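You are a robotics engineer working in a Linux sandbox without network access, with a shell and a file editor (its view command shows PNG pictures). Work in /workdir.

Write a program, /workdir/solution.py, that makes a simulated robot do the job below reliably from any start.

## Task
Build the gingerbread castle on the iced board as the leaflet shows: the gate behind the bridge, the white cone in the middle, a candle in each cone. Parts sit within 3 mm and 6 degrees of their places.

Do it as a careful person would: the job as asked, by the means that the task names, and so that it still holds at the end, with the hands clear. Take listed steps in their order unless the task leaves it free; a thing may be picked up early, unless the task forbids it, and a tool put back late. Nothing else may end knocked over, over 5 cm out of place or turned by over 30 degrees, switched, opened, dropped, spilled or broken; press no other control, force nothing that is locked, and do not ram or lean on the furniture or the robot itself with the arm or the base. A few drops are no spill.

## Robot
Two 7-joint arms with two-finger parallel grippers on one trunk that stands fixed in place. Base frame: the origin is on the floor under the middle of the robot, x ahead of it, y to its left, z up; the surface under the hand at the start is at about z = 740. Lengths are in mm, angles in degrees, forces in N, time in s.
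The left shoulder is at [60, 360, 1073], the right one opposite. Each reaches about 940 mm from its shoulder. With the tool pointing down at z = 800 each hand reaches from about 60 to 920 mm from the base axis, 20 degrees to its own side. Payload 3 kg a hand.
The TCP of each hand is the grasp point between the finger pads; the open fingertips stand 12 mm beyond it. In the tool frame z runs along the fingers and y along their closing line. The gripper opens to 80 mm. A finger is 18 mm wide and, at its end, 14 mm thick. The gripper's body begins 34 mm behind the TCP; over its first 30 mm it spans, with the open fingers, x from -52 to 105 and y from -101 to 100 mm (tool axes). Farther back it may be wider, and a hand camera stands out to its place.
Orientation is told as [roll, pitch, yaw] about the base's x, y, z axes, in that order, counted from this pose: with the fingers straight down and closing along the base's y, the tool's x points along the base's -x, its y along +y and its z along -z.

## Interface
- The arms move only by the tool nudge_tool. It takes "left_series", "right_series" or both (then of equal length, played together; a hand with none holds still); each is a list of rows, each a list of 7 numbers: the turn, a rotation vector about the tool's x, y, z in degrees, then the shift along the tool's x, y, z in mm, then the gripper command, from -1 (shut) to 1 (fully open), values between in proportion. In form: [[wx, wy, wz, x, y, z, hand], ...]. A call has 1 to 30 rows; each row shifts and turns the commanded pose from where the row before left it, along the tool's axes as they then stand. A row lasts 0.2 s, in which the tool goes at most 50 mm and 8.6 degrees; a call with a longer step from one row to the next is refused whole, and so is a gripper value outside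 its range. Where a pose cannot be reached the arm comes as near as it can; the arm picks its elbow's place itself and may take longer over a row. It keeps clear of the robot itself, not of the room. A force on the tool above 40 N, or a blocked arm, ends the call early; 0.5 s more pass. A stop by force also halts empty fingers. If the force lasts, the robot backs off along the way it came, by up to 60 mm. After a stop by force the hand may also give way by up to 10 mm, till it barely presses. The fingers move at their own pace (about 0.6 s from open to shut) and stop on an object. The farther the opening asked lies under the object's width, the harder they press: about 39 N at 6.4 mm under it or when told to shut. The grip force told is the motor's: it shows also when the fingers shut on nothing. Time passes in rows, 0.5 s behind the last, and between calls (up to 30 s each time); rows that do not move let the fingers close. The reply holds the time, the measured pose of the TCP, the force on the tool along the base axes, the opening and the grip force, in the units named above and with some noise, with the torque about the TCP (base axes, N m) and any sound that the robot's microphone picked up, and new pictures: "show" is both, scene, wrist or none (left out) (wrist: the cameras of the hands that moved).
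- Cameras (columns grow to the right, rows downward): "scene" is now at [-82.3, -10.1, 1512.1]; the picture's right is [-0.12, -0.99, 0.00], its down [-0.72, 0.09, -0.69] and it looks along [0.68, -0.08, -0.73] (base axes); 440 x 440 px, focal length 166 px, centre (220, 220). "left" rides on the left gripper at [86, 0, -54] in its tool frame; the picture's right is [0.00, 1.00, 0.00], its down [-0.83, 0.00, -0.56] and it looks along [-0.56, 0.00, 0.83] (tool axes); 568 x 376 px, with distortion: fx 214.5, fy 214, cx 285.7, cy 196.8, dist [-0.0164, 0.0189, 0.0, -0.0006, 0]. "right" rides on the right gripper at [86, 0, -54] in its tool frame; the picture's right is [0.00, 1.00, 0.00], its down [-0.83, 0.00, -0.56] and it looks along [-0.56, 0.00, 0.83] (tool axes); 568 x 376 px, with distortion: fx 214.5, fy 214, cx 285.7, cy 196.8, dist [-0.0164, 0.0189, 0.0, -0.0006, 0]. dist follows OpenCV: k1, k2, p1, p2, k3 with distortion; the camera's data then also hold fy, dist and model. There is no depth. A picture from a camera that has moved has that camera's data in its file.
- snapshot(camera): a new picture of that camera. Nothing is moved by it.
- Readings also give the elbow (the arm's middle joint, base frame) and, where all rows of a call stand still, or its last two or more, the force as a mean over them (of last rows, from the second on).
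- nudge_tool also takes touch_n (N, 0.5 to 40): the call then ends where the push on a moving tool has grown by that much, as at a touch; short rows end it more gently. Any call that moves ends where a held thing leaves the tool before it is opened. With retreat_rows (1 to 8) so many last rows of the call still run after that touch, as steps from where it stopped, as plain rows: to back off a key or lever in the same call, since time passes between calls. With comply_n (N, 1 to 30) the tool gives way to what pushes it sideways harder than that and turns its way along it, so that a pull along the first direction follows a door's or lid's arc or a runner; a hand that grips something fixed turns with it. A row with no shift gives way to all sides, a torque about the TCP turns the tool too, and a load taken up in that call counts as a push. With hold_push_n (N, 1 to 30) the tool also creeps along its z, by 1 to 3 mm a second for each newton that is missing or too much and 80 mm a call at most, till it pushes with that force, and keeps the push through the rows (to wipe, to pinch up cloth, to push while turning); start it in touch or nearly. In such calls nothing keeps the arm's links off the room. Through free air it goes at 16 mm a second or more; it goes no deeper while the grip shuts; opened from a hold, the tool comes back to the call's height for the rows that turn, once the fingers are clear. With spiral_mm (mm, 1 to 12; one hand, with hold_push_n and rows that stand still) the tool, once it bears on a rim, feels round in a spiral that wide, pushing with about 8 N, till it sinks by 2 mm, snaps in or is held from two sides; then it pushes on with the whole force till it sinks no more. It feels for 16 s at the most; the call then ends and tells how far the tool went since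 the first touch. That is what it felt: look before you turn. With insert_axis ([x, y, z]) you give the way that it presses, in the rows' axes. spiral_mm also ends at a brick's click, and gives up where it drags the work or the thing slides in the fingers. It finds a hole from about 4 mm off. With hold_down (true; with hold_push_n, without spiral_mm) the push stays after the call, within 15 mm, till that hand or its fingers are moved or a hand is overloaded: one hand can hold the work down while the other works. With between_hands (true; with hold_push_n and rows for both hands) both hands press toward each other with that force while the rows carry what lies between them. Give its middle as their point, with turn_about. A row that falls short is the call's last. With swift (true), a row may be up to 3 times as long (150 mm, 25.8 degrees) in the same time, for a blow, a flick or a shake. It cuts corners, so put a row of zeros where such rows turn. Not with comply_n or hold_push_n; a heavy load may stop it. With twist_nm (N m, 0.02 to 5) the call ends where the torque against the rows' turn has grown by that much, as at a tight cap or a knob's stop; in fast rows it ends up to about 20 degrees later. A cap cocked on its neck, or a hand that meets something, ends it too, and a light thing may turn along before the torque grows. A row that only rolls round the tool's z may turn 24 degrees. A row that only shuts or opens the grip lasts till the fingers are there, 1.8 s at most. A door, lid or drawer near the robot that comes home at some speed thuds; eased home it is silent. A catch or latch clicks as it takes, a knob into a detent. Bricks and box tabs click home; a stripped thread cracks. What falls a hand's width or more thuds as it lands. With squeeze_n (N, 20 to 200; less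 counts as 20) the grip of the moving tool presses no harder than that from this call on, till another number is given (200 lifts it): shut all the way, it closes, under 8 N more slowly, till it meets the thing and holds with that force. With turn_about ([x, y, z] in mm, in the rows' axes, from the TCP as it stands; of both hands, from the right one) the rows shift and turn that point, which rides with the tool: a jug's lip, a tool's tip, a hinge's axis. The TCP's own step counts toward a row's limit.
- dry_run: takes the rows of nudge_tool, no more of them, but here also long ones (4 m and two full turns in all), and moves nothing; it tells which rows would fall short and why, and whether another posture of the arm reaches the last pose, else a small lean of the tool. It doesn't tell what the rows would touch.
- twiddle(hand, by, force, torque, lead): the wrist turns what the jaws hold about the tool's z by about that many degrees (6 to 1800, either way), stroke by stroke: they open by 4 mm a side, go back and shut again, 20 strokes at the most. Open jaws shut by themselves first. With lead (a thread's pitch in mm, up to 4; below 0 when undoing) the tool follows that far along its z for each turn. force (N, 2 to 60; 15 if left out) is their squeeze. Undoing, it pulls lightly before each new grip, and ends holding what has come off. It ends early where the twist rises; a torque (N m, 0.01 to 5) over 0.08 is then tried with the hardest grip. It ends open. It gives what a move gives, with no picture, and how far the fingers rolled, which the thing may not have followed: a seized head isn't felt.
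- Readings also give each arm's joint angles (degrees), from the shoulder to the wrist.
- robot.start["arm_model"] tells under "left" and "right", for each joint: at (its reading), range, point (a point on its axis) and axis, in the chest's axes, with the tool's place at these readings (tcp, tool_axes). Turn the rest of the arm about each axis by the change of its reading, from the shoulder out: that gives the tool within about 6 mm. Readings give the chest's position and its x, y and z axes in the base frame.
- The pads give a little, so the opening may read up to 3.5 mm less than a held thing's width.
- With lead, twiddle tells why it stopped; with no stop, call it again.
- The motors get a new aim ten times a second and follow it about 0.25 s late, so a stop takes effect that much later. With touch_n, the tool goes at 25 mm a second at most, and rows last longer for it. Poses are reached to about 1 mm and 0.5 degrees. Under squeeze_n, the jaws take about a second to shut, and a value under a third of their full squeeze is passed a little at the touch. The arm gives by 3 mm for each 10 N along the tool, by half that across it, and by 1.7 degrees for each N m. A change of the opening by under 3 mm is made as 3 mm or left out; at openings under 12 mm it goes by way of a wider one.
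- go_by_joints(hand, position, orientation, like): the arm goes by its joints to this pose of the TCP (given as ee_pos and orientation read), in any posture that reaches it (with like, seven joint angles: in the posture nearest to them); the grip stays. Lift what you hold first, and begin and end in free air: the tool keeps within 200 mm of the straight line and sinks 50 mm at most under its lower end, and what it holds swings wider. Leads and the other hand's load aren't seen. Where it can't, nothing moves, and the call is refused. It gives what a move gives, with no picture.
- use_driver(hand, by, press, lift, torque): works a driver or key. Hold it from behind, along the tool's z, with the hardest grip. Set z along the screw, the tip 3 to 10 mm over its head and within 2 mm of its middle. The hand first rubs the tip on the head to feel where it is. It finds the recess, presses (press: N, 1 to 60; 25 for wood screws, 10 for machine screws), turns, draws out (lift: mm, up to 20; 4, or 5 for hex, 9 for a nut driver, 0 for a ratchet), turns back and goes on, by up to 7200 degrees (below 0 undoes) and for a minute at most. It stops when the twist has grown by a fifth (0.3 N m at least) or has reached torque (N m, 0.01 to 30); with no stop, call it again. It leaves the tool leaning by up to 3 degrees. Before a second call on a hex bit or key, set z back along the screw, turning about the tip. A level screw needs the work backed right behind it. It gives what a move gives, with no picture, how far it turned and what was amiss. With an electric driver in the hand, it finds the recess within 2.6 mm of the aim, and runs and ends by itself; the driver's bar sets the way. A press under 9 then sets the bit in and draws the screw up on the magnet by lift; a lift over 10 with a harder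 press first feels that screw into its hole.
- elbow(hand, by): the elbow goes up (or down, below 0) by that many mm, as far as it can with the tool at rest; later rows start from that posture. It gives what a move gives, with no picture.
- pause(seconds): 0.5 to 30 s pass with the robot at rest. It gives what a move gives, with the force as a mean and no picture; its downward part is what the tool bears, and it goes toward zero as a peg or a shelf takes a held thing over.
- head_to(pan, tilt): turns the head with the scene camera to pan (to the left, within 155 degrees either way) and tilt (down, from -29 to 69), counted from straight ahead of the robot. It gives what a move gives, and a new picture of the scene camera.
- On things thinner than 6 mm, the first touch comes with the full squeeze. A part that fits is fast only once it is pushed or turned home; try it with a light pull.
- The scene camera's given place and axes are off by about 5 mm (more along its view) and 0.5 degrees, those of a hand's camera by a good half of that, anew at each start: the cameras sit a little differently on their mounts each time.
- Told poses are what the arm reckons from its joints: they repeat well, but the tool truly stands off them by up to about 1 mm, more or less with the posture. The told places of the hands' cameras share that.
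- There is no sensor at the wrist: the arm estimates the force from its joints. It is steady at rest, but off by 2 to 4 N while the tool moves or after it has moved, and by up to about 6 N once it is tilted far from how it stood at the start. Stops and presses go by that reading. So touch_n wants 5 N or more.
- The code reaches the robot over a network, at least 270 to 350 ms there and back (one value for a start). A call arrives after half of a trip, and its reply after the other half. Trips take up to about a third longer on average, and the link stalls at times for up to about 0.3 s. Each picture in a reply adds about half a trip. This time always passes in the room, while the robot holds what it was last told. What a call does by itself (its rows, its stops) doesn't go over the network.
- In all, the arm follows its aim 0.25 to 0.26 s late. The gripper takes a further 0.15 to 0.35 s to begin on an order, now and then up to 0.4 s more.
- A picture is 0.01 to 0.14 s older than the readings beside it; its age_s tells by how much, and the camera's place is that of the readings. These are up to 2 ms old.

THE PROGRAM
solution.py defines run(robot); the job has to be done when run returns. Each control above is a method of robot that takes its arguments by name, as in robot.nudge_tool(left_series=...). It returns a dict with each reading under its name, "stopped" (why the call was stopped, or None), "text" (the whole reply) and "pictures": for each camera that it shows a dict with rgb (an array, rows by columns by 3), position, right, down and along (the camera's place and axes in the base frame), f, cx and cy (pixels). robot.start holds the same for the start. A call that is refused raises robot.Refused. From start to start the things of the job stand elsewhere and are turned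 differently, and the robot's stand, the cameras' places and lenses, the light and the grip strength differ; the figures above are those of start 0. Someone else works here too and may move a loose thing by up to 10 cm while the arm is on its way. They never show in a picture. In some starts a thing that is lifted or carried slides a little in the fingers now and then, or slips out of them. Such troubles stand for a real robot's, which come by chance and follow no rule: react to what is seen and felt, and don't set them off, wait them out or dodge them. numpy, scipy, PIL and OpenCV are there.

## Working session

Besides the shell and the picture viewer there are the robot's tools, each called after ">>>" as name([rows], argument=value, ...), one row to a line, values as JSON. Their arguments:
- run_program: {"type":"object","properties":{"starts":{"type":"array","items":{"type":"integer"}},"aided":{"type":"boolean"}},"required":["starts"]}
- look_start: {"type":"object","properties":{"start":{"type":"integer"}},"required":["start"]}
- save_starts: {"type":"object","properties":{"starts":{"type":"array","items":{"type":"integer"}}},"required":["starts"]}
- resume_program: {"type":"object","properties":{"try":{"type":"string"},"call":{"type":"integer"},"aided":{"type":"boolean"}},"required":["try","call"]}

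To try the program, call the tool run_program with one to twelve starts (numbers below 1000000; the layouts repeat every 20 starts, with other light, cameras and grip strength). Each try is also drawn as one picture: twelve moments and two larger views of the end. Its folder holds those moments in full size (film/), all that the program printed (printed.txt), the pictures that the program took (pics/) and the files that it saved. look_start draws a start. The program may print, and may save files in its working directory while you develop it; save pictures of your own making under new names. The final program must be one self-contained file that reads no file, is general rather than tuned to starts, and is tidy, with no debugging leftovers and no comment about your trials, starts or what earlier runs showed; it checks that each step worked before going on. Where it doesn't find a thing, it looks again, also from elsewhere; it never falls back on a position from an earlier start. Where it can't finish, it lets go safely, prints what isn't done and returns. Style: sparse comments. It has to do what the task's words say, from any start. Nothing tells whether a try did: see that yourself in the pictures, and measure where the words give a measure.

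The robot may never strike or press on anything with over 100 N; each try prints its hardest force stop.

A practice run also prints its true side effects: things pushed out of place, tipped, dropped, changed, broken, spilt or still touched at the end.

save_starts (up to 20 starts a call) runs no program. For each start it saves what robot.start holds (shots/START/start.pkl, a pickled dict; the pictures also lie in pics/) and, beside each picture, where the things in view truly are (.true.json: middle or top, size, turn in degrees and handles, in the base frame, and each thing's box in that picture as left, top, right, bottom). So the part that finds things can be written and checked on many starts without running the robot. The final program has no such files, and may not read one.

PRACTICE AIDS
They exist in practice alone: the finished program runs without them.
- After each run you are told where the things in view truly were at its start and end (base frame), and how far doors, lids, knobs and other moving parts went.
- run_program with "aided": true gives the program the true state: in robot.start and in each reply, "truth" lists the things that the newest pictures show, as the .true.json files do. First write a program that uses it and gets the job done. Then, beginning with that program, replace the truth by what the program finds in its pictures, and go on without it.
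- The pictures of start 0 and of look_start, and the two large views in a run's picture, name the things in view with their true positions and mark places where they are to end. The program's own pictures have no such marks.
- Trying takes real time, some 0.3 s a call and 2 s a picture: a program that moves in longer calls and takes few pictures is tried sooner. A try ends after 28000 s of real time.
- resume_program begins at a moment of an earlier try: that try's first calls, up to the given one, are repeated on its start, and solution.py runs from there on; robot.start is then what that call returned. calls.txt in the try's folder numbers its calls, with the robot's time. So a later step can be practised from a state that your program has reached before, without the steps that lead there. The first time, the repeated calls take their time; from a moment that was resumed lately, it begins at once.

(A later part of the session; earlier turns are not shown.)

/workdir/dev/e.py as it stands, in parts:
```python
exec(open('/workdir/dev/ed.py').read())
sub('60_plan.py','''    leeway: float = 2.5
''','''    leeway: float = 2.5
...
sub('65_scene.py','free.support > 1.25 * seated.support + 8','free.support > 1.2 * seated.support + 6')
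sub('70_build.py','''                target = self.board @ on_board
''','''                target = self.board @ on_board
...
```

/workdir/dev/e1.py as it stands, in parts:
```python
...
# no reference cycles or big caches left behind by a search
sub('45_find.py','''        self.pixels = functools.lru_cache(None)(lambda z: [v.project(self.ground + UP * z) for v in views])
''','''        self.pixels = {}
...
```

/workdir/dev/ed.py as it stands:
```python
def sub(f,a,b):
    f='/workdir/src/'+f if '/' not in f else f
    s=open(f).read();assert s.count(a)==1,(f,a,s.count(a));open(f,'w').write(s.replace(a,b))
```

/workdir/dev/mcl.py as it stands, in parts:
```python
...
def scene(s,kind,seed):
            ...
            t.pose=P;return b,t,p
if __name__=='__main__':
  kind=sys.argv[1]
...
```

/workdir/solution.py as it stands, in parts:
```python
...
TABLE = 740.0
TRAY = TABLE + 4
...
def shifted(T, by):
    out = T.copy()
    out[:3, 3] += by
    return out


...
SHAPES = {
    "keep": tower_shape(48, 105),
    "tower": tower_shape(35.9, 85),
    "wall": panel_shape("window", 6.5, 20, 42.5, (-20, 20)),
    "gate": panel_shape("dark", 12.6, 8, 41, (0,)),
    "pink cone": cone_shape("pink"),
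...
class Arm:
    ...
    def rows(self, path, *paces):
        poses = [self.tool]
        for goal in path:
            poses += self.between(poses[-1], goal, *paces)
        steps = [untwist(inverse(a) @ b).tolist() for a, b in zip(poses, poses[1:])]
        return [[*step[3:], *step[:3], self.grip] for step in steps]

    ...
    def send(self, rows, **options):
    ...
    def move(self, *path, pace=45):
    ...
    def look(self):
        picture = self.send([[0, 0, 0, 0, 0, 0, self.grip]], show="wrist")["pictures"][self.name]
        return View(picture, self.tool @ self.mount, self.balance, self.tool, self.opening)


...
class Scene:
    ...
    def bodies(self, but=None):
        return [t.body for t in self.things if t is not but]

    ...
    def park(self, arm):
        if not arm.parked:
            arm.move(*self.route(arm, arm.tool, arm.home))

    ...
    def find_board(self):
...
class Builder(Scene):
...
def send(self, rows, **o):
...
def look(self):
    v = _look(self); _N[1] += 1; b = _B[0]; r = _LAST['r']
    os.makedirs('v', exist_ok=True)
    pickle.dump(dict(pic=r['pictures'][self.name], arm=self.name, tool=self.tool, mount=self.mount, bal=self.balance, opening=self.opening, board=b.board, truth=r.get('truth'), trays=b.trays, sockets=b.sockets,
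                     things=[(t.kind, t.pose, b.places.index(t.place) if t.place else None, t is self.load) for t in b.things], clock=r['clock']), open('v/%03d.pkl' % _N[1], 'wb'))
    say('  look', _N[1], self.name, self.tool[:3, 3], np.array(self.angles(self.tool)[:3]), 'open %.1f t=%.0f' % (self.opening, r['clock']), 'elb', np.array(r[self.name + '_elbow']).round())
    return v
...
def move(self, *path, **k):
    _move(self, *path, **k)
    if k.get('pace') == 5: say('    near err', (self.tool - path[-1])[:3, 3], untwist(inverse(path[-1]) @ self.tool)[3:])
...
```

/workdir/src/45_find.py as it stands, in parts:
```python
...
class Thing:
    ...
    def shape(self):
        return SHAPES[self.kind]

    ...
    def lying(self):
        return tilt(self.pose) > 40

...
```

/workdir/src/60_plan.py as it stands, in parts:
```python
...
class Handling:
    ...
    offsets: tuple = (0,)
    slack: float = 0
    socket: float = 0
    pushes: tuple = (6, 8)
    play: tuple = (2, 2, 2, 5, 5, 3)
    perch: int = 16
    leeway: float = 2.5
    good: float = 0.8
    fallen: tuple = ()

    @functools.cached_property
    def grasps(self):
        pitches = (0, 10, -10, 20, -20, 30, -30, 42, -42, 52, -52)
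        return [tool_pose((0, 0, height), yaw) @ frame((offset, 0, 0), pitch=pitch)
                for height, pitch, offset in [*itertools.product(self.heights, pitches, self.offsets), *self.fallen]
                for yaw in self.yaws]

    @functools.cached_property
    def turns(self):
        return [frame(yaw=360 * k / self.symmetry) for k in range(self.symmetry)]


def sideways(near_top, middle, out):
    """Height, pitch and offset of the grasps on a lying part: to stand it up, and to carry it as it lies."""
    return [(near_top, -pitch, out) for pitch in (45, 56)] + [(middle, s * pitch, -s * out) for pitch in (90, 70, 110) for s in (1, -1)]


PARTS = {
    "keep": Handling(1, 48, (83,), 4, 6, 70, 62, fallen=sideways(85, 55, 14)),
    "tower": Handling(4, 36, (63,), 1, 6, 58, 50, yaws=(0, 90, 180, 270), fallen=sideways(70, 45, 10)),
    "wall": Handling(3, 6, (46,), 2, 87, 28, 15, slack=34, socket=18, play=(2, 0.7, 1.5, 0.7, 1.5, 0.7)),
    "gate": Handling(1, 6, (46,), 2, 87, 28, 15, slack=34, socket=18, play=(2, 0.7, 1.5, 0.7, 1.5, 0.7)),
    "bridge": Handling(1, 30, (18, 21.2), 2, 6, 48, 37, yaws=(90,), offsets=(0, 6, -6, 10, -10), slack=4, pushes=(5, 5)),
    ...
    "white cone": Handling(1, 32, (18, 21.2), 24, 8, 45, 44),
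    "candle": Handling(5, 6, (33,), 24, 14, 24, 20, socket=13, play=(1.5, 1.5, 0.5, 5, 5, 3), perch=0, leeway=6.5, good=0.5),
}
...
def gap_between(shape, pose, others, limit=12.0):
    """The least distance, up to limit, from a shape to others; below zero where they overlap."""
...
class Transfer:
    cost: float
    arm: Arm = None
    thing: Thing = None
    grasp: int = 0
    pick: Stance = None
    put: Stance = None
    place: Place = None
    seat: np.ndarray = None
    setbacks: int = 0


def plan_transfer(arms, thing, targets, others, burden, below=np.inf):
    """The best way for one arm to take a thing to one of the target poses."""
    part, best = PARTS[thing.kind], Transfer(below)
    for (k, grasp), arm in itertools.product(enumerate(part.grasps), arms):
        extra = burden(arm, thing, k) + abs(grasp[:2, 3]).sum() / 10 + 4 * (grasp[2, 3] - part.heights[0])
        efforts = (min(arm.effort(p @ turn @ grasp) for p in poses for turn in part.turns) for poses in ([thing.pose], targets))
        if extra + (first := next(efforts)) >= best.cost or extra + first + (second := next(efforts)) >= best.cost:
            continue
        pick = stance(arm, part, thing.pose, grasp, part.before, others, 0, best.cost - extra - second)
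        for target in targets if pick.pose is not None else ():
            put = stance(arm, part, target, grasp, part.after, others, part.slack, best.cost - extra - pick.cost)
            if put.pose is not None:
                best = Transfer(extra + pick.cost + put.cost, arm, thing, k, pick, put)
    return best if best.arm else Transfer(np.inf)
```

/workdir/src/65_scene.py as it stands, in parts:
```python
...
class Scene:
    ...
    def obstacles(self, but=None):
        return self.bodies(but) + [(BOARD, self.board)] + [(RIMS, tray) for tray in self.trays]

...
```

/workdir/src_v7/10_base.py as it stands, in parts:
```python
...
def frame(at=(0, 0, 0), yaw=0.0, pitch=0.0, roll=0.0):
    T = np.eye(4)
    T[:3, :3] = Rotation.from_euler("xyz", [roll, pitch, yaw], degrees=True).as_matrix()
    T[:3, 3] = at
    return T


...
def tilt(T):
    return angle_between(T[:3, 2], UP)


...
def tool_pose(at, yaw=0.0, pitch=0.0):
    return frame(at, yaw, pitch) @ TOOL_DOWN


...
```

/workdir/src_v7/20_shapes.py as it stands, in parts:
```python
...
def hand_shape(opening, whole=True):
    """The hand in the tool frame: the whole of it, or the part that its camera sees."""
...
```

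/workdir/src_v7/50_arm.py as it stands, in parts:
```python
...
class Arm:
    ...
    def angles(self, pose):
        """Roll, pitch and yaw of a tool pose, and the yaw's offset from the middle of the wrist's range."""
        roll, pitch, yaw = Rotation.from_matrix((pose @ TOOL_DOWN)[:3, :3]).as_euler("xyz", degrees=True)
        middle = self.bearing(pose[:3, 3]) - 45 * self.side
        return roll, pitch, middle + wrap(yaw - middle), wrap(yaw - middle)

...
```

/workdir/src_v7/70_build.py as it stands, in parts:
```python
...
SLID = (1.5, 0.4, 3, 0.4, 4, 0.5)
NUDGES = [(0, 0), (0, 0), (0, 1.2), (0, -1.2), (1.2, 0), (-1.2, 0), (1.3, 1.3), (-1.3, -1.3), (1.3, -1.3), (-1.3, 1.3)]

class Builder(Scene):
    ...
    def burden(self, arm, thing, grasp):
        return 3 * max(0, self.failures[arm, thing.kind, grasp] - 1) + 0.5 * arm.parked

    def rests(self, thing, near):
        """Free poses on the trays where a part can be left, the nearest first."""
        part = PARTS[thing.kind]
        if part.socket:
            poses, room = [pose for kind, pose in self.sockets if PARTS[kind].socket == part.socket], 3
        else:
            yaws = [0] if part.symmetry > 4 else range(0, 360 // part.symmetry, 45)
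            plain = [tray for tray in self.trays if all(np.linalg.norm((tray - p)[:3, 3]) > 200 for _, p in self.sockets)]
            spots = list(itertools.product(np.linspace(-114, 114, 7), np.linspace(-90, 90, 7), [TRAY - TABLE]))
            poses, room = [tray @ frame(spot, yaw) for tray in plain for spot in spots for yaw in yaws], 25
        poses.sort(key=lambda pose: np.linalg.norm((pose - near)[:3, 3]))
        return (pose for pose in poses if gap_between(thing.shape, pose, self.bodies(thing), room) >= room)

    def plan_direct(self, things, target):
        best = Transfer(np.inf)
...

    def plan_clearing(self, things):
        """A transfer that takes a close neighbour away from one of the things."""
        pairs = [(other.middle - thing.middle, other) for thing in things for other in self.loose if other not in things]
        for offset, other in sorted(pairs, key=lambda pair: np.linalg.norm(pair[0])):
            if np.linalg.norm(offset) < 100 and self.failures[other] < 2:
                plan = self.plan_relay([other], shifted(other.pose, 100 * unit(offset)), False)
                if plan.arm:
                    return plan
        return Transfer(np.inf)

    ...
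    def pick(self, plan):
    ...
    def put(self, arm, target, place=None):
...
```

View /workdir/dev/a.png

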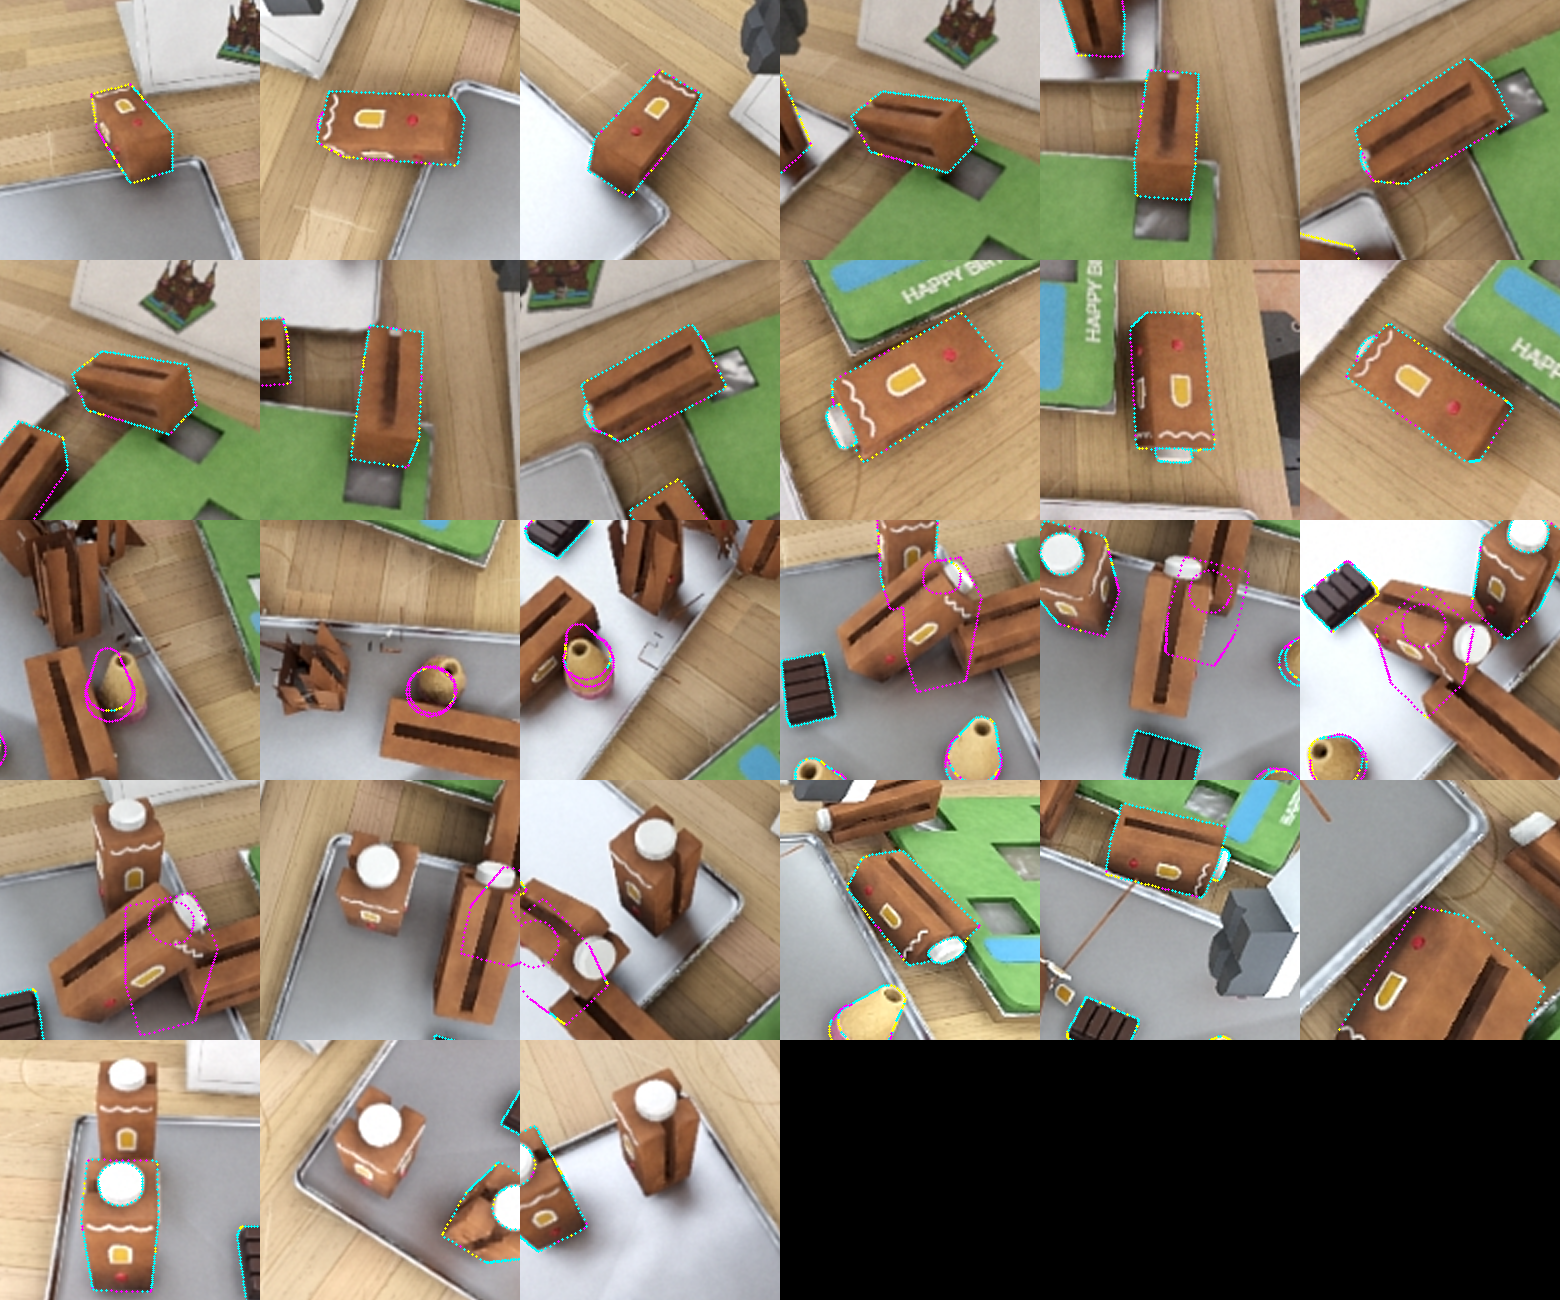

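```bash
cd /workdir && python3 - <<'E'
import sys; sys.path.insert(0,'dev')
from ed import sub
sub('45_find.py','return tilt(self.pose) > 40','return tilt(self.pose) > 60')
sub('60_plan.py','''    fallen: tuple = ()

    @functools.cached_property
    def grasps(self):
        pitches = (0, 10, -10, 20, -20, 30, -30, 42, -42, 52, -52)
        return [tool_pose((0, 0, height), yaw) @ frame((offset, 0, 0), pitch=pitch)
                for height, pitch, offset in [*itertools.product(self.heights, pitches, self.offsets), *self.fallen]
                for yaw in self.yaws]
''','''    sideways: tuple = ()

    def tools(self, heights, pitches, offsets):
        return [tool_pose((0, 0, height), yaw) @ frame((offset, 0, 0), pitch=pitch)
                for height, pitch, yaw, offset in itertools.product(heights, pitches, self.yaws, offsets)]

    @functools.cached_property
    def grasps(self):
        return self.tools(self.heights, (0, 10, -10, 20, -20, 30, -30, 42, -42, 52, -52), self.offsets)

    @functools.cached_property
    def side_grasps(self):
        """The grasps on a lying part; they leave its top free."""
        return self.tools(*self.sideways) if self.sideways else []
''')
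sub('60_plan.py','''def sideways(near_top, middle, out):
    """Height, pitch and offset of the grasps on a lying part: to stand it up, and to carry it as it lies."""
    return [(near_top, -pitch, out) for pitch in (45, 56)] + [(middle, s * pitch, -s * out) for pitch in (90, 70, 110) for s in (1, -1)]


''','')
sub('60_plan.py','fallen=sideways(85, 55, 14)','sideways=((20, 40), (-90, -105, -120, -75), (14,))')
sub('60_plan.py','fallen=sideways(70, 45, 10)','sideways=((14, 26), (-90, -105, -120, -75), (9,))')
sub('60_plan.py','''perch=0, leeway=6.5, good=0.5),''','''perch=0, leeway=6.5, good=0.5,
                       sideways=((5,), (-90,), (7.6,))),''')
sub('60_plan.py','''    seat: np.ndarray = None
''','''    seat: np.ndarray = None
    then: "Transfer" = None
''')
sub('60_plan.py','''itertools.product(enumerate(part.grasps), arms):
        extra = burden(arm, thing, k) + abs(grasp[:2, 3]).sum() / 10 + 4 * (grasp[2, 3] - part.heights[0])
''','''itertools.product(enumerate(part.side_grasps if thing.lying else part.grasps), arms):
        extra = burden(arm, thing, k) + abs(grasp[:2, 3]).sum() / 10 + 4 * max(0, grasp[2, 3] - part.heights[0])
''')
sub('70_build.py','''    def plan_clearing(self, things):''','''    def plan_raising(self, thing, place):
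        """For a part that lies: a transfer to where the other hand takes it by its top, and that hand's transfer."""
        best, others = Transfer(np.inf), self.obstacles(thing)
        rests = list(itertools.islice(self.rests(thing, self.board), 48))
        for (giver, taker), swing in itertools.product((self.arms, self.arms[::-1]), (0, 30, -30)):
            held = frame(MEETING, 90 * taker.side + swing, 45) @ frame(-thing.shape.middle)
            first = plan_transfer([giver], thing, [held @ frame(yaw=90 * k) for k in range(4)], others, self.burden, best.cost)
            for goal, targets in ((place, [self.board @ place.pose]), (None, rests)) if first.arm else ():
                cost, hand = first.cost + 30 * (goal is None), hand_shape(PARTS[thing.kind].width)
                second = plan_transfer([taker], Thing(thing.kind, first.put.pose), targets,
                                       [(hand, first.put.tool), *others], self.burden, best.cost - cost)
                if second.arm:
                    then = dataclasses.replace(second, thing=thing, place=goal)
                    best = dataclasses.replace(first, cost=cost + second.cost, then=then)
        return best

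    def plan_clearing(self, things):''')
sub('70_build.py','''NUDGES = ''','''MEETING = (470, 0, 1010)
NUDGES = ''')
E
cat > dev/mcl2.py <<'E'
exec(open('/workdir/dev/mcl.py').read().split("if __name__")[0])
kind=sys.argv[1]
for seed in range(int(sys.argv[2]),int(sys.argv[3])):
    b,t,p=scene(seed%20,kind,seed);t0=time.time();O=b.obstacles(t)
    anyp=plan_transfer(b.arms,t,[t.pose],O,b.burden)
    r=b.plan_raising(t,p);s=''
    if r.arm:
        g=gap_between(hand_shape(PARTS[kind].before),r.then.pick.tool,[(hand_shape(PARTS[kind].width),r.put.tool)],60)
        s='%s g%d %s %s -> g%d %s %s %s gap %.0f'%(r.arm.name,r.grasp,np.round(r.arm.angles(r.pick.tool)),np.round(r.arm.angles(r.put.tool)),r.then.grasp,np.round(r.then.arm.angles(r.then.pick.tool)),np.round(r.then.arm.angles(r.then.put.tool)[1:3]),'place' if r.then.place else 'rest',g)
    print(kind,seed,'n',len([x for x in b.loose if x.kind==kind]),'pick %.0f raise %.0f'%(anyp.cost,r.cost),s.replace('. ',' ').replace('  ',' '),'%.0fs'%(time.time()-t0),flush=True)
E
export OMP_NUM_THREADS=1; (timeout 500 python3 dev/mcl2.py tower 0 20 > /tmp/a.txt & (timeout 250 python3 dev/mcl2.py keep 0 10;timeout 250 python3 dev/mcl2.py candle 0 10) > /tmp/b.txt; wait); cat /tmp/a.txt /tmp/b.txt
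```

```text
tower 0 n 1 pick inf raise inf  0s
tower 1 n 3 pick 1 raise 41 left g12 [ 0 15 -83 -15.] [ 0 -30 -60 25.] -> g16 [ -0  25 -60 -145.] [-20 80.] place gap 3 0s
tower 2 n 1 pick 6 raise 45 left g28 [ 0 15 -15 22.] [ 0 -30 -60 26.] -> g8 [  0  35 -60 -145.] [-10 -4.] place gap 10 0s
tower 3 n 1 pick 5 raise 40 left g12 [ 0 15 57 118.] [ 0 -30 -90 -6.] -> g6 [ 0 -35 90  5.] [ 10 100.] place gap 10 0s
tower 4 n 2 pick 2 raise 43 left g28 [  0  15 -143 -79.] [ 0 -30 -60 26.] -> g8 [  0  35 -60 -145.] [-10  7.] place gap 10 0s
tower 5 n 2 pick 1 raise 49 left g0 [ 0  0 -48 20.] [ -0 -45 -90 -6.] -> g14 [ 0 -25 90  5.] [ 20 186.] place gap 15 0s
tower 6 n 3 pick inf raise inf  0s
tower 7 n 1 pick 1 raise 42 left g28 [ 0 15 -82 -31.] [ 0 -30 -60 26.] -> g8 [  0  35 -60 -145.] [-10 -2.] place gap 10 0s
tower 8 n 2 pick inf raise inf  0s
tower 9 n 3 pick inf raise inf  0s
tower 10 n 1 pick 9 raise 44 left g12 [ 0 15 88 143.] [ 0 -30 -90 -6.] -> g6 [ 0 -35 90  5.] [ 10 180.] place gap 10 0s
tower 11 n 4 pick 17 raise 47 left g28 [ 0 15 82 145.] [ 0 -30 -60 26.] -> g8 [  0  35 -60 -145.] [-10 169.] place gap 10 1s
tower 12 n 2 pick 1 raise 42 left g28 [ 0 15 17 58.] [ 0 -30 -60 26.] -> g8 [  0  35 -60 -145.] [-10  7.] place gap 10 0s
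tower 13 n 1 pick 28 raise inf  0s
tower 14 n 4 pick inf raise inf  1s
tower 15 n 1 pick 2 raise 43 left g28 [  0  15 -128 -80.] [ 0 -30 -60 26.] -> g8 [  0  35 -60 -145.] [-10 -11.] place gap 10 0s
tower 16 n 2 pick 3 raise 43 left g28 [  0  15 -153 -101.] [ 0 -30 -60 26.] -> g8 [  0  35 -60 -145.] [-10  5.] place gap 10 0s
tower 17 n 2 pick 5 raise 51 left g0 [ 0 0 -5 40.] [ -0 -45 -90 -6.] -> g14 [ 0 -25 90  5.] [ 20 187.] place gap 15 0s
tower 18 n 1 pick 2 raise 48 right g28 [ 0 15 203 123.] [ 0 -30 60 -26.] -> g8 [ 0 35 60 145.] [-10 -79.] place gap 10 1s
tower 19 n 2 pick 1 raise 48 left g28 [ 0 15 -58 -24.] [ 0 -30 -90 -5.] -> g2 [ 0 -45 90  5.] [ 0 77.] place gap 11 0s
keep 0 n 1 pick inf raise inf  0s
keep 1 n 1 pick inf raise inf  0s
keep 2 n 1 pick 9 raise 43 left g7 [ 0 15 90 141.] [ 0 -30 -90 -5.] -> g1 [ 0 -35 90  5.] [10 86.] place gap 7 0s
keep 3 n 1 pick 6 raise 36 left g3 [ 0 15 52 110.] [ 0 -30 -90 -7.] -> g3 [ 0 -25 90  5.] [ 20 100.] place gap 13 0s
keep 4 n 1 pick 11 raise 52 left g0 [ 0  0 63 121.] [ -0 -45 -90 -7.] -> g3 [ 0 -25 90  5.] [20 97.] place gap 25 0s
keep 5 n 1 pick 6 raise 35 left g3 [ -0 15 -62 -6.] [ 0 -30 -90 -7.] -> g3 [ 0 -25 90  5.] [20 96.] place gap 13 0s
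keep 6 n 1 pick 6 raise 36 left g3 [ -0 15 72 125.] [ 0 -30 -60 25.] -> g3 [ 0 -25 120 36.] [20 75.] place gap 13 0s
keep 7 n 1 pick inf raise inf  0s
keep 8 n 1 pick inf raise inf  0s
keep 9 n 1 pick inf raise inf  0s
candle 0 n 1 pick 8 raise 55 right g0 [ 0  0 -2 -45.] [ 0 -45 90  5.] -> g1 [ 0 -35 -90 -4.] [ 10 -70.] place gap 7 1s
candle 1 n 3 pick 12 raise 59 right g0 [  0  0 -83 -114.] [ -0 -45 60 -26.] -> g1 [  0 -35 -120 -34.] [ 10 -25.] place gap 7 1s
candle 2 n 1 pick 9 raise 56 right g0 [ 0  0 -8 -67.] [ -0 -45 90  5.] -> g1 [ 0 -35 -90 -4.] [ 10 -109.] place gap 7 1s
candle 3 n 1 pick inf raise inf  0s
candle 4 n 2 pick inf raise inf  0s
candle 5 n 2 pick 8 raise 57 right g0 [ 0  0 -8 -37.] [ -0 -45 60 -26.] -> g1 [  0 -35 -120 -34.] [ 10 -24.] place gap 7 1s
candle 6 n 3 pick inf raise inf  0s
candle 7 n 1 pick 9 raise 56 right g0 [ 0  0 114 86.] [ -0 -45 90  5.] -> g1 [ 0 -35 -90 -4.] [ 10 -77.] place gap 7 1s
candle 8 n 2 pick inf raise inf  0s
candle 9 n 3 pick inf raise inf  0s
```

```bash
cd /workdir && cat > dev/e6.py <<'E'


def run(robot):
    b = Builder(robot); b.find_board(); R, L = b.arms
    b.park(R); b.park(L)
    for kind, h, gp, off, tp in (('tower', 14, -90, 9, 0), ('tower', 14, -105, 9, -20), ('candle', 5, -90, 7.6, 0), ('candle', 5, -90, 7.6, -20)):
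        part = PARTS[kind]; held = frame(MEETING, -90, 45) @ frame(-SHAPES[kind].middle)
        g = min((held @ tool_pose((0, 0, h), y) @ frame((off, 0, 0), pitch=gp) for y in (0, 180)), key=L.effort)
        t = min((held @ tool_pose((0, 0, part.heights[0]), y) @ frame(pitch=tp) for y in (0, 180)), key=R.effort)
        L.asked, R.asked = part.width, part.before
        L.move(g); R.move(shifted(t, held[:3, 2] * 110))
        out = []
        for d in (60, 40, 30, 20, 10, 5, 0):
            goal = shifted(t, held[:3, 2] * d); gap = gap_between(hand_shape(part.before), goal, [(hand_shape(part.width), g)], 99)
            if gap < 5: break
            r = R.send(R.rows([goal], 5), touch_n=8, show='scene' if d == 0 else 'none')
            out.append('%d:g%.0f e%.1f%s' % (d, gap, np.linalg.norm((R.tool - goal)[:3, 3]), ' STOP ' + r['stopped'][:80] if r['stopped'] else ''))
        print(kind, gp, tp, np.round(R.angles(t)), out, [l for l in r['text'].split('\n') if not l.startswith(('left_', 'right_', 'clock', 'chest', 'head'))][:3])
        R.look(); L.look()
        R.move(shifted(t, held[:3, 2] * 110))
E
cp solution.py dev/solution_018.py; cat src/[0-9]*.py dev/e6.py > solution.py
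```

```text
(no output)
```

>>> run_program(starts=[0], aided=true)

```text
start 0: the program ran to its end; ended at 107 s after 52 calls; force stops 0; side effects: none; picture: runs/019_start0/film.png
truly, at the start (base frame, mm): iced cake board middle [608.0, -86.0, 749.0], turned -85.0 degrees; big gingerbread tower middle [736.0, 219.0, 800.0], turned -93.0 degrees; grooved gingerbread tower middle [740.0, 309.0, 790.0], turned -93.0 degrees; grooved gingerbread tower middle [732.0, 129.0, 790.0], turned -93.0 degrees; grooved gingerbread tower middle [660.0, 312.0, 790.0], turned -3.0 degrees; grooved gingerbread tower middle [652.0, 133.0, 790.0], turned 87.0 degrees; gingerbread gate panel middle [685.0, -400.0, 777.0], turned -95.0 degrees; gingerbread window panel middle [743.0, -406.0, 777.0], turned -95.0 degrees; gingerbread window panel middle [628.0, -395.0, 777.0], turned -95.0 degrees; gingerbread window panel middle [570.0, -390.0, 777.0], turned -95.0 degrees; pink wafer cone middle [583.0, 316.0, 769.0], turned -93.0 degrees; birthday candle middle [512.0, -304.0, 772.0], turned -95.0 degrees; pink wafer cone middle [575.0, 136.0, 769.0], turned -93.0 degrees; birthday candle middle [508.0, -344.0, 772.0], turned -95.0 degrees; pink wafer cone middle [510.0, 319.0, 769.0], turned -93.0 degrees; birthday candle middle [504.0, -384.0, 772.0], turned -95.0 degrees
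truly, at the end (base frame, mm): iced cake board middle [608.0, -86.0, 749.0], turned -85.0 degrees; big gingerbread tower middle [736.0, 219.0, 800.0], turned -93.0 degrees; grooved gingerbread tower middle [732.0, 129.0, 790.0], turned -93.0 degrees; grooved gingerbread tower middle [660.0, 312.0, 790.0], turned -3.0 degrees; grooved gingerbread tower middle [652.0, 133.0, 790.0], turned 87.0 degrees; gingerbread gate panel middle [685.0, -400.0, 777.0], turned -95.0 degrees; gingerbread window panel middle [743.0, -406.0, 777.0], turned -95.0 degrees; gingerbread window panel middle [628.0, -395.0, 777.0], turned -95.0 degrees; gingerbread window panel middle [570.0, -390.0, 777.0], turned -95.0 degrees; pink wafer cone middle [583.0, 316.0, 769.0], turned -93.0 degrees; birthday candle middle [512.0, -304.0, 772.0], turned -95.0 degrees; pink wafer cone middle [575.0, 136.0, 769.0], turned -93.0 degrees; birthday candle middle [508.0, -344.0, 772.0], turned -95.0 degrees; pink wafer cone middle [510.0, 319.0, 769.0], turned -93.0 degrees; birthday candle middle [504.0, -384.0, 772.0], turned -95.0 degrees; pink wafer cone middle [506.0, 229.0, 769.0], turned -93.0 degrees
tower -90 0 [  0. -45.  90.   5.] ['60:g99 e1.5', '40:g43 e0.5', '30:g43 e0.2', '20:g40 e0.5', '10:g36 e0.4', '5:g34 e0.3', '0:g29 e0.7'] ["right joints allow a turn about the tool's z of: [220.0, -190.0]"]
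tower -105 -20 [  -0.   25.  -90. -175.] ['60:g99 e0.5', '40:g99 e0.3', '30:g50 e0.2', '20:g41 e0.6', '10:g32 e0.6', '5:g28 e0.8', '0:g24 e0.6'] ["right joints allow a turn about the tool's z of: [10.0, -310.0]"]
candle -90 0 [  0. -45.  90.   4.] ['60:g42 e1.1', '40:g39 e0.6', '30:g35 e0.8', '20:g28 e0.4', '10:g19 e0.8', '5:g14 e0.5', '0:g9 e0.5'] ["right joints allow a turn about the tool's z of: [220.0, -190.0]"]
candle -90 -20 [  -0.   25.  -90. -176.] ['60:g41 e0.6', '40:g28 e0.8', '30:g18 e1.0', '20:g10 e0.8', '10:g8 e0.3', '5:g6 e0.5'] ["right joints allow a turn about the tool's z of: [10.0, -310.0]"]
```

```bash
cd /workdir && python3 - <<'E'
import sys; sys.path.insert(0,'dev')
from ed import sub
sub('60_plan.py','sideways: tuple = ()','sideways: tuple = ((), (), 0)')
sub('60_plan.py','''        return self.tools(*self.sideways) if self.sideways else []
''','''        heights, pitches, out = self.sideways
        return [tool for pitch in pitches for tool in self.tools(heights, [pitch], [-np.sign(pitch) * out])]
''')
sub('60_plan.py','sideways=((20, 40), (-90, -105, -120, -75), (14,))','sideways=((16, 36), SIDE_PITCHES, 14)')
sub('60_plan.py','sideways=((14, 26), (-90, -105, -120, -75), (9,))','sideways=((13, 25), SIDE_PITCHES, 9)')
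sub('60_plan.py','sideways=((5,), (-90,), (7.6,))','sideways=((3,), (-90, 108), 13.5)')
sub('60_plan.py','''PARTS = {''','''SIDE_PITCHES = (-75, -90, -105, -120, 105, 120)
PARTS = {''')
sub('70_build.py','''        best, others = Transfer(np.inf), self.obstacles(thing)
        rests = list(itertools.islice(self.rests(thing, self.board), 48))
        for (giver, taker), swing in itertools.product((self.arms, self.arms[::-1]), (0, 30, -30)):
            held = frame(MEETING, 90 * taker.side + swing, 45) @ frame(-thing.shape.middle)
            first = plan_transfer([giver], thing, [held @ frame(yaw=90 * k) for k in range(4)], others, self.burden, best.cost)
            for goal, targets in ((place, [self.board @ place.pose]), (None, rests)) if first.arm else ():
                cost, hand = first.cost + 30 * (goal is None), hand_shape(PARTS[thing.kind].width)
                second = plan_transfer([taker], Thing(thing.kind, first.put.pose), targets,
                                       [(hand, first.put.tool), *others], self.burden, best.cost - cost)
                if second.arm:
                    then = dataclasses.replace(second, thing=thing, place=goal)
                    best = dataclasses.replace(first, cost=cost + second.cost, then=then)
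        return best
''','''        best, others = Transfer(np.inf), self.obstacles(thing)
        goals = [(place, [self.board @ place.pose])] * (thing.kind == place.kind)
        goals.append((None, list(itertools.islice(self.rests(thing, self.board), 60))))
        for (giver, taker), swing in itertools.product((self.arms, self.arms[::-1]), (0, 30, -30)):
            held = frame(MEETING, 90 * taker.side + swing, 45) @ frame(-thing.shape.middle)
            first = plan_transfer([giver], thing, [held @ frame(yaw=90 * k) for k in range(4)], others, self.burden, best.cost)
            for goal, targets in goals if first.arm else ():
                hand = hand_shape(PARTS[thing.kind].width), shifted(first.put.tool, 5 * held[:3, 2])
                cost = first.cost + 30 * (goal is None)
                second = plan_transfer([taker], Thing(thing.kind, first.put.pose), targets, [hand, *others],
                                       self.burden, best.cost - cost)
                if second.arm:
                    then = dataclasses.replace(second, thing=thing, place=goal)
                    best = dataclasses.replace(first, cost=cost + second.cost, then=then)
        return best
''')
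sub('70_build.py','''            plain = [tray for tray in self.trays if all(np.linalg.norm((tray - p)[:3, 3]) > 200 for _, p in self.sockets)]
            spots = list(itertools.product(np.linspace(-114, 114, 7), np.linspace(-90, 90, 7), [TRAY - TABLE]))
            poses, room = [tray @ frame(spot, yaw) for tray in plain for spot in spots for yaw in yaws], 25
        poses.sort(key=lambda pose: np.linalg.norm((pose - near)[:3, 3]))
        return (pose for pose in poses if gap_between(thing.shape, pose, self.bodies(thing), room) >= room)
''','''            spots = list(itertools.product(np.linspace(-114, 114, 7), np.linspace(-90, 90, 7), [TRAY - TABLE]))
            poses, room = [tray @ frame(spot, yaw) for tray in self.trays for spot in spots for yaw in yaws], 25
            others += [(SHAPES[kind], pose) for kind, pose in self.sockets]
        poses.sort(key=lambda pose: np.linalg.norm((pose - near)[:3, 3]))
        return (pose for pose in poses if gap_between(thing.shape, pose, others, room) >= room)
''')
sub('70_build.py','''        part = PARTS[thing.kind]
        if part.socket:
            poses, room''','''        part, others = PARTS[thing.kind], self.bodies(thing)
        if part.socket:
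            poses, room''')
E
export OMP_NUM_THREADS=1; (timeout 500 python3 dev/mcl2.py tower 0 20 > /tmp/a.txt & (timeout 450 python3 dev/mcl2.py candle 0 20) > /tmp/b.txt; wait); cat /tmp/a.txt /tmp/b.txt
```

```text
tower 0 n 1 pick 10 raise inf  1s
tower 1 n 3 pick 1 raise 42 left g0 [ 0 15 -83 -15.] [ 0 -30 -60 25.] -> g8 [  0  35 -60 -145.] [-10 80.] place gap 17 1s
tower 2 n 1 pick 12 raise 46 left g4 [ 0 15 -15 22.] [ 0 -30 -60 26.] -> g8 [  0  35 -60 -145.] [-10 -4.] place gap 11 1s
tower 3 n 1 pick 5 raise 40 left g0 [ 0 15 57 118.] [ 0 -30 -90 -6.] -> g6 [ 0 -35 90  5.] [ 10 100.] place gap 11 1s
tower 4 n 2 pick 2 raise 44 left g4 [  0  15 -143 -79.] [ 0 -30 -60 26.] -> g8 [  0  35 -60 -145.] [-10  7.] place gap 11 1s
tower 5 n 2 pick 1 raise 49 left g8 [ 0  0 -48 20.] [ -0 -45 -90 -6.] -> g14 [ 0 -25 90  5.] [ 20 186.] place gap 16 1s
tower 6 n 3 pick 8 raise inf  1s
tower 7 n 1 pick 1 raise 44 left g4 [ 0 15 -82 -31.] [ 0 -30 -60 26.] -> g8 [  0  35 -60 -145.] [-10 -2.] place gap 11 1s
tower 8 n 2 pick inf raise inf  2s
tower 9 n 3 pick 35 raise inf  1s
tower 10 n 1 pick 9 raise 44 left g0 [ 0 15 88 143.] [ 0 -30 -90 -6.] -> g6 [ 0 -35 90  5.] [ 10 180.] place gap 11 1s
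tower 11 n 4 pick 18 raise 49 left g4 [ 0 15 82 145.] [ 0 -30 -60 26.] -> g8 [  0  35 -60 -145.] [-10 169.] place gap 11 2s
tower 12 n 2 pick 1 raise 44 left g4 [ 0 15 17 58.] [ 0 -30 -60 26.] -> g8 [  0  35 -60 -145.] [-10  7.] place gap 11 2s
tower 13 n 1 pick 15 raise inf  0s
tower 14 n 4 pick inf raise inf  2s
tower 15 n 1 pick 2 raise 44 left g4 [  0  15 -128 -80.] [ 0 -30 -60 26.] -> g8 [  0  35 -60 -145.] [-10 -11.] place gap 11 1s
tower 16 n 2 pick 3 raise 45 left g4 [  0  15 -153 -101.] [ 0 -30 -60 26.] -> g8 [  0  35 -60 -145.] [-10  5.] place gap 11 1s
tower 17 n 2 pick 5 raise 51 left g8 [ 0 0 -5 40.] [ -0 -45 -90 -6.] -> g14 [ 0 -25 90  5.] [ 20 187.] place gap 16 0s
tower 18 n 1 pick 2 raise 49 left g4 [  0  15 -157 -92.] [ 0 -30 -90 -5.] -> g2 [ 0 -45 90  5.] [ 0 101.] place gap 12 1s
tower 19 n 2 pick 1 raise 48 left g4 [ 0 15 -58 -24.] [ 0 -30 -90 -5.] -> g2 [ 0 -45 90  5.] [ 0 77.] place gap 12 2s
candle 0 n 1 pick 1 raise 54 right g0 [ 0  0 -2 -45.] [ 0 -45 90  6.] -> g1 [ 0 -35 -90 -4.] [ 10 -85.] place gap 9 1s
candle 1 n 3 pick 5 raise 56 right g0 [  0  0 -83 -114.] [ -0 -45 60 -25.] -> g1 [  0 -35 -120 -34.] [ 10 -25.] place gap 9 1s
candle 2 n 1 pick 2 raise 54 right g0 [ 0  0 -8 -67.] [ 0 -45 90  6.] -> g1 [ 0 -35 -90 -4.] [ 10 -109.] place gap 9 1s
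candle 3 n 1 pick inf raise inf  0s
candle 4 n 2 pick 14 raise inf  0s
candle 5 n 2 pick 1 raise 54 right g0 [ 0  0 -8 -37.] [ -0 -45 60 -25.] -> g1 [  0 -35 -120 -34.] [ 10 -24.] place gap 9 1s
candle 6 n 3 pick inf raise inf  0s
candle 7 n 1 pick 6 raise 57 right g0 [ 0  0 114 86.] [ 0 -45 90  6.] -> g1 [ 0 -35 -90 -4.] [ 10 -77.] place gap 9 1s
candle 8 n 2 pick inf raise inf  0s
candle 9 n 3 pick 10 raise 58 right g0 [ 0  0 136 98.] [ 0 -45 90  6.] -> g1 [ 0 -35 -90 -4.] [ 10 -78.] place gap 9 1s
candle 10 n 2 pick 8 raise 57 right g0 [  0  0 -80 -133.] [ -0 -45 60 -25.] -> g1 [  0 -35 -120 -34.] [ 10 -90.] place gap 9 1s
candle 11 n 5 pick inf raise inf  0s
candle 12 n 2 pick 1 raise 54 right g0 [ 0  0 17 -34.] [ 0 -45 90  6.] -> g1 [ 0 -35 -90 -4.] [ 10 -83.] place gap 9 1s
candle 13 n 1 pick 3 raise 55 right g0 [ 0  0 -49 -99.] [ 0 -45 90  6.] -> g1 [ 0 -35 -90 -4.] [ 10 -51.] place gap 9 1s
candle 14 n 5 pick inf raise inf  0s
candle 15 n 1 pick 14 raise inf  0s
candle 16 n 3 pick inf raise inf  0s
candle 17 n 2 pick 9 raise 58 right g0 [ 0  0 -5 -39.] [ 0 -45 90  6.] -> g1 [ 0 -35 -90 -4.] [ 10 -83.] place gap 9 1s
candle 18 n 1 pick 14 raise inf  0s
candle 19 n 3 pick 17 raise inf  0s
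```

```bash
cd /workdir && python3 - <<'E'
import sys; sys.path.insert(0,'dev')
from ed import sub
sub('60_plan.py','SIDE_PITCHES = (-75, -90, -105, -120, 105, 120)','SIDE_PITCHES = (-75, -90, -108, 108)')
sub('70_build.py','''        for (giver, taker), swing in itertools.product((self.arms, self.arms[::-1]), (0, 30, -30)):
            held = frame(MEETING, 90 * taker.side + swing, 45) @''','''        for (giver, taker), swing, lean in itertools.product((self.arms, self.arms[::-1]), (0, 35, -35), (45, 55)):
            held = frame(MEETING, 90 * taker.side + swing, lean) @''')
E
export OMP_NUM_THREADS=1; (timeout 500 python3 dev/mcl2.py tower 0 20 > /tmp/a.txt & (timeout 450 python3 dev/mcl2.py candle 0 20) > /tmp/b.txt; wait); cat /tmp/a.txt /tmp/b.txt | grep -v "pick [0-9] raise [45]"
```

```text
tower 0 n 1 pick 14 raise 79 left g30 [ 0 18 -78 -14.] [  0  53 -235 -149.] -> g14 [ 0 -35 125 40.] [20 95.] place gap 13 1s
tower 2 n 1 pick 12 raise 46 left g4 [ 0 15 -15 22.] [ -0 -30 -55 31.] -> g8 [ -0  35 -55 -140.] [-10 -4.] place gap 11 1s
tower 6 n 3 pick 11 raise 102 left g26 [ 0 18 -63 -22.] [ 0 53 55 138.] -> g0 [ 0 55 235 149.] [ 0 75.] place gap 14 1s
tower 8 n 2 pick inf raise inf  2s
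tower 9 n 3 pick 17 raise 105 left g26 [ 0 18 -44 12.] [ 0 53 55 138.] -> g0 [ 0 55 235 149.] [ 0 87.] place gap 14 1s
tower 11 n 4 pick 18 raise 49 left g4 [ 0 15 82 145.] [ -0 -30 -55 31.] -> g8 [ -0  35 -55 -140.] [-10 169.] place gap 11 2s
tower 13 n 1 pick 16 raise 74 left g16 [ 0 -18 -49 17.] [ 0 -53 -90 -6.] -> g22 [ 0 -25 90  5.] [ 30 174.] place gap 19 1s
tower 14 n 4 pick inf raise inf  2s
candle 3 n 1 pick inf raise inf  0s
candle 4 n 2 pick 14 raise 91 right g1 [ 0 18 37 6.] [ 0 53 235 149.] -> g1 [ -17 -43 -105 -19.] [ 10 -83.] place gap 6 1s
candle 6 n 3 pick inf raise inf  0s
candle 8 n 2 pick inf raise inf  1s
candle 9 n 3 pick 10 raise 58 right g0 [ 0  0 136 98.] [ 0 -35 55 -31.] -> g4 [-28 28 23 109.] [-20 -93.] place gap 6 1s
candle 11 n 5 pick inf raise inf  0s
candle 14 n 5 pick inf raise inf  0s
candle 15 n 1 pick 14 raise 91 right g1 [ 0 18 67 26.] [ 0 53 235 149.] -> g1 [ -17 -43 -105 -19.] [ 10 -116.] place gap 6 1s
candle 16 n 3 pick inf raise inf  0s
candle 18 n 1 pick 14 raise 91 right g1 [ 0 18 23 -28.] [ 0 53 235 149.] -> g1 [ -17 -43 -105 -19.] [ 10 -109.] place gap 6 1s
candle 19 n 3 pick 17 raise 91 right g1 [ 0 18 122 65.] [  0  53 -55 -138.] -> g1 [ 17 -43 -75 11.] [ 10 -73.] place gap 6 1s
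```

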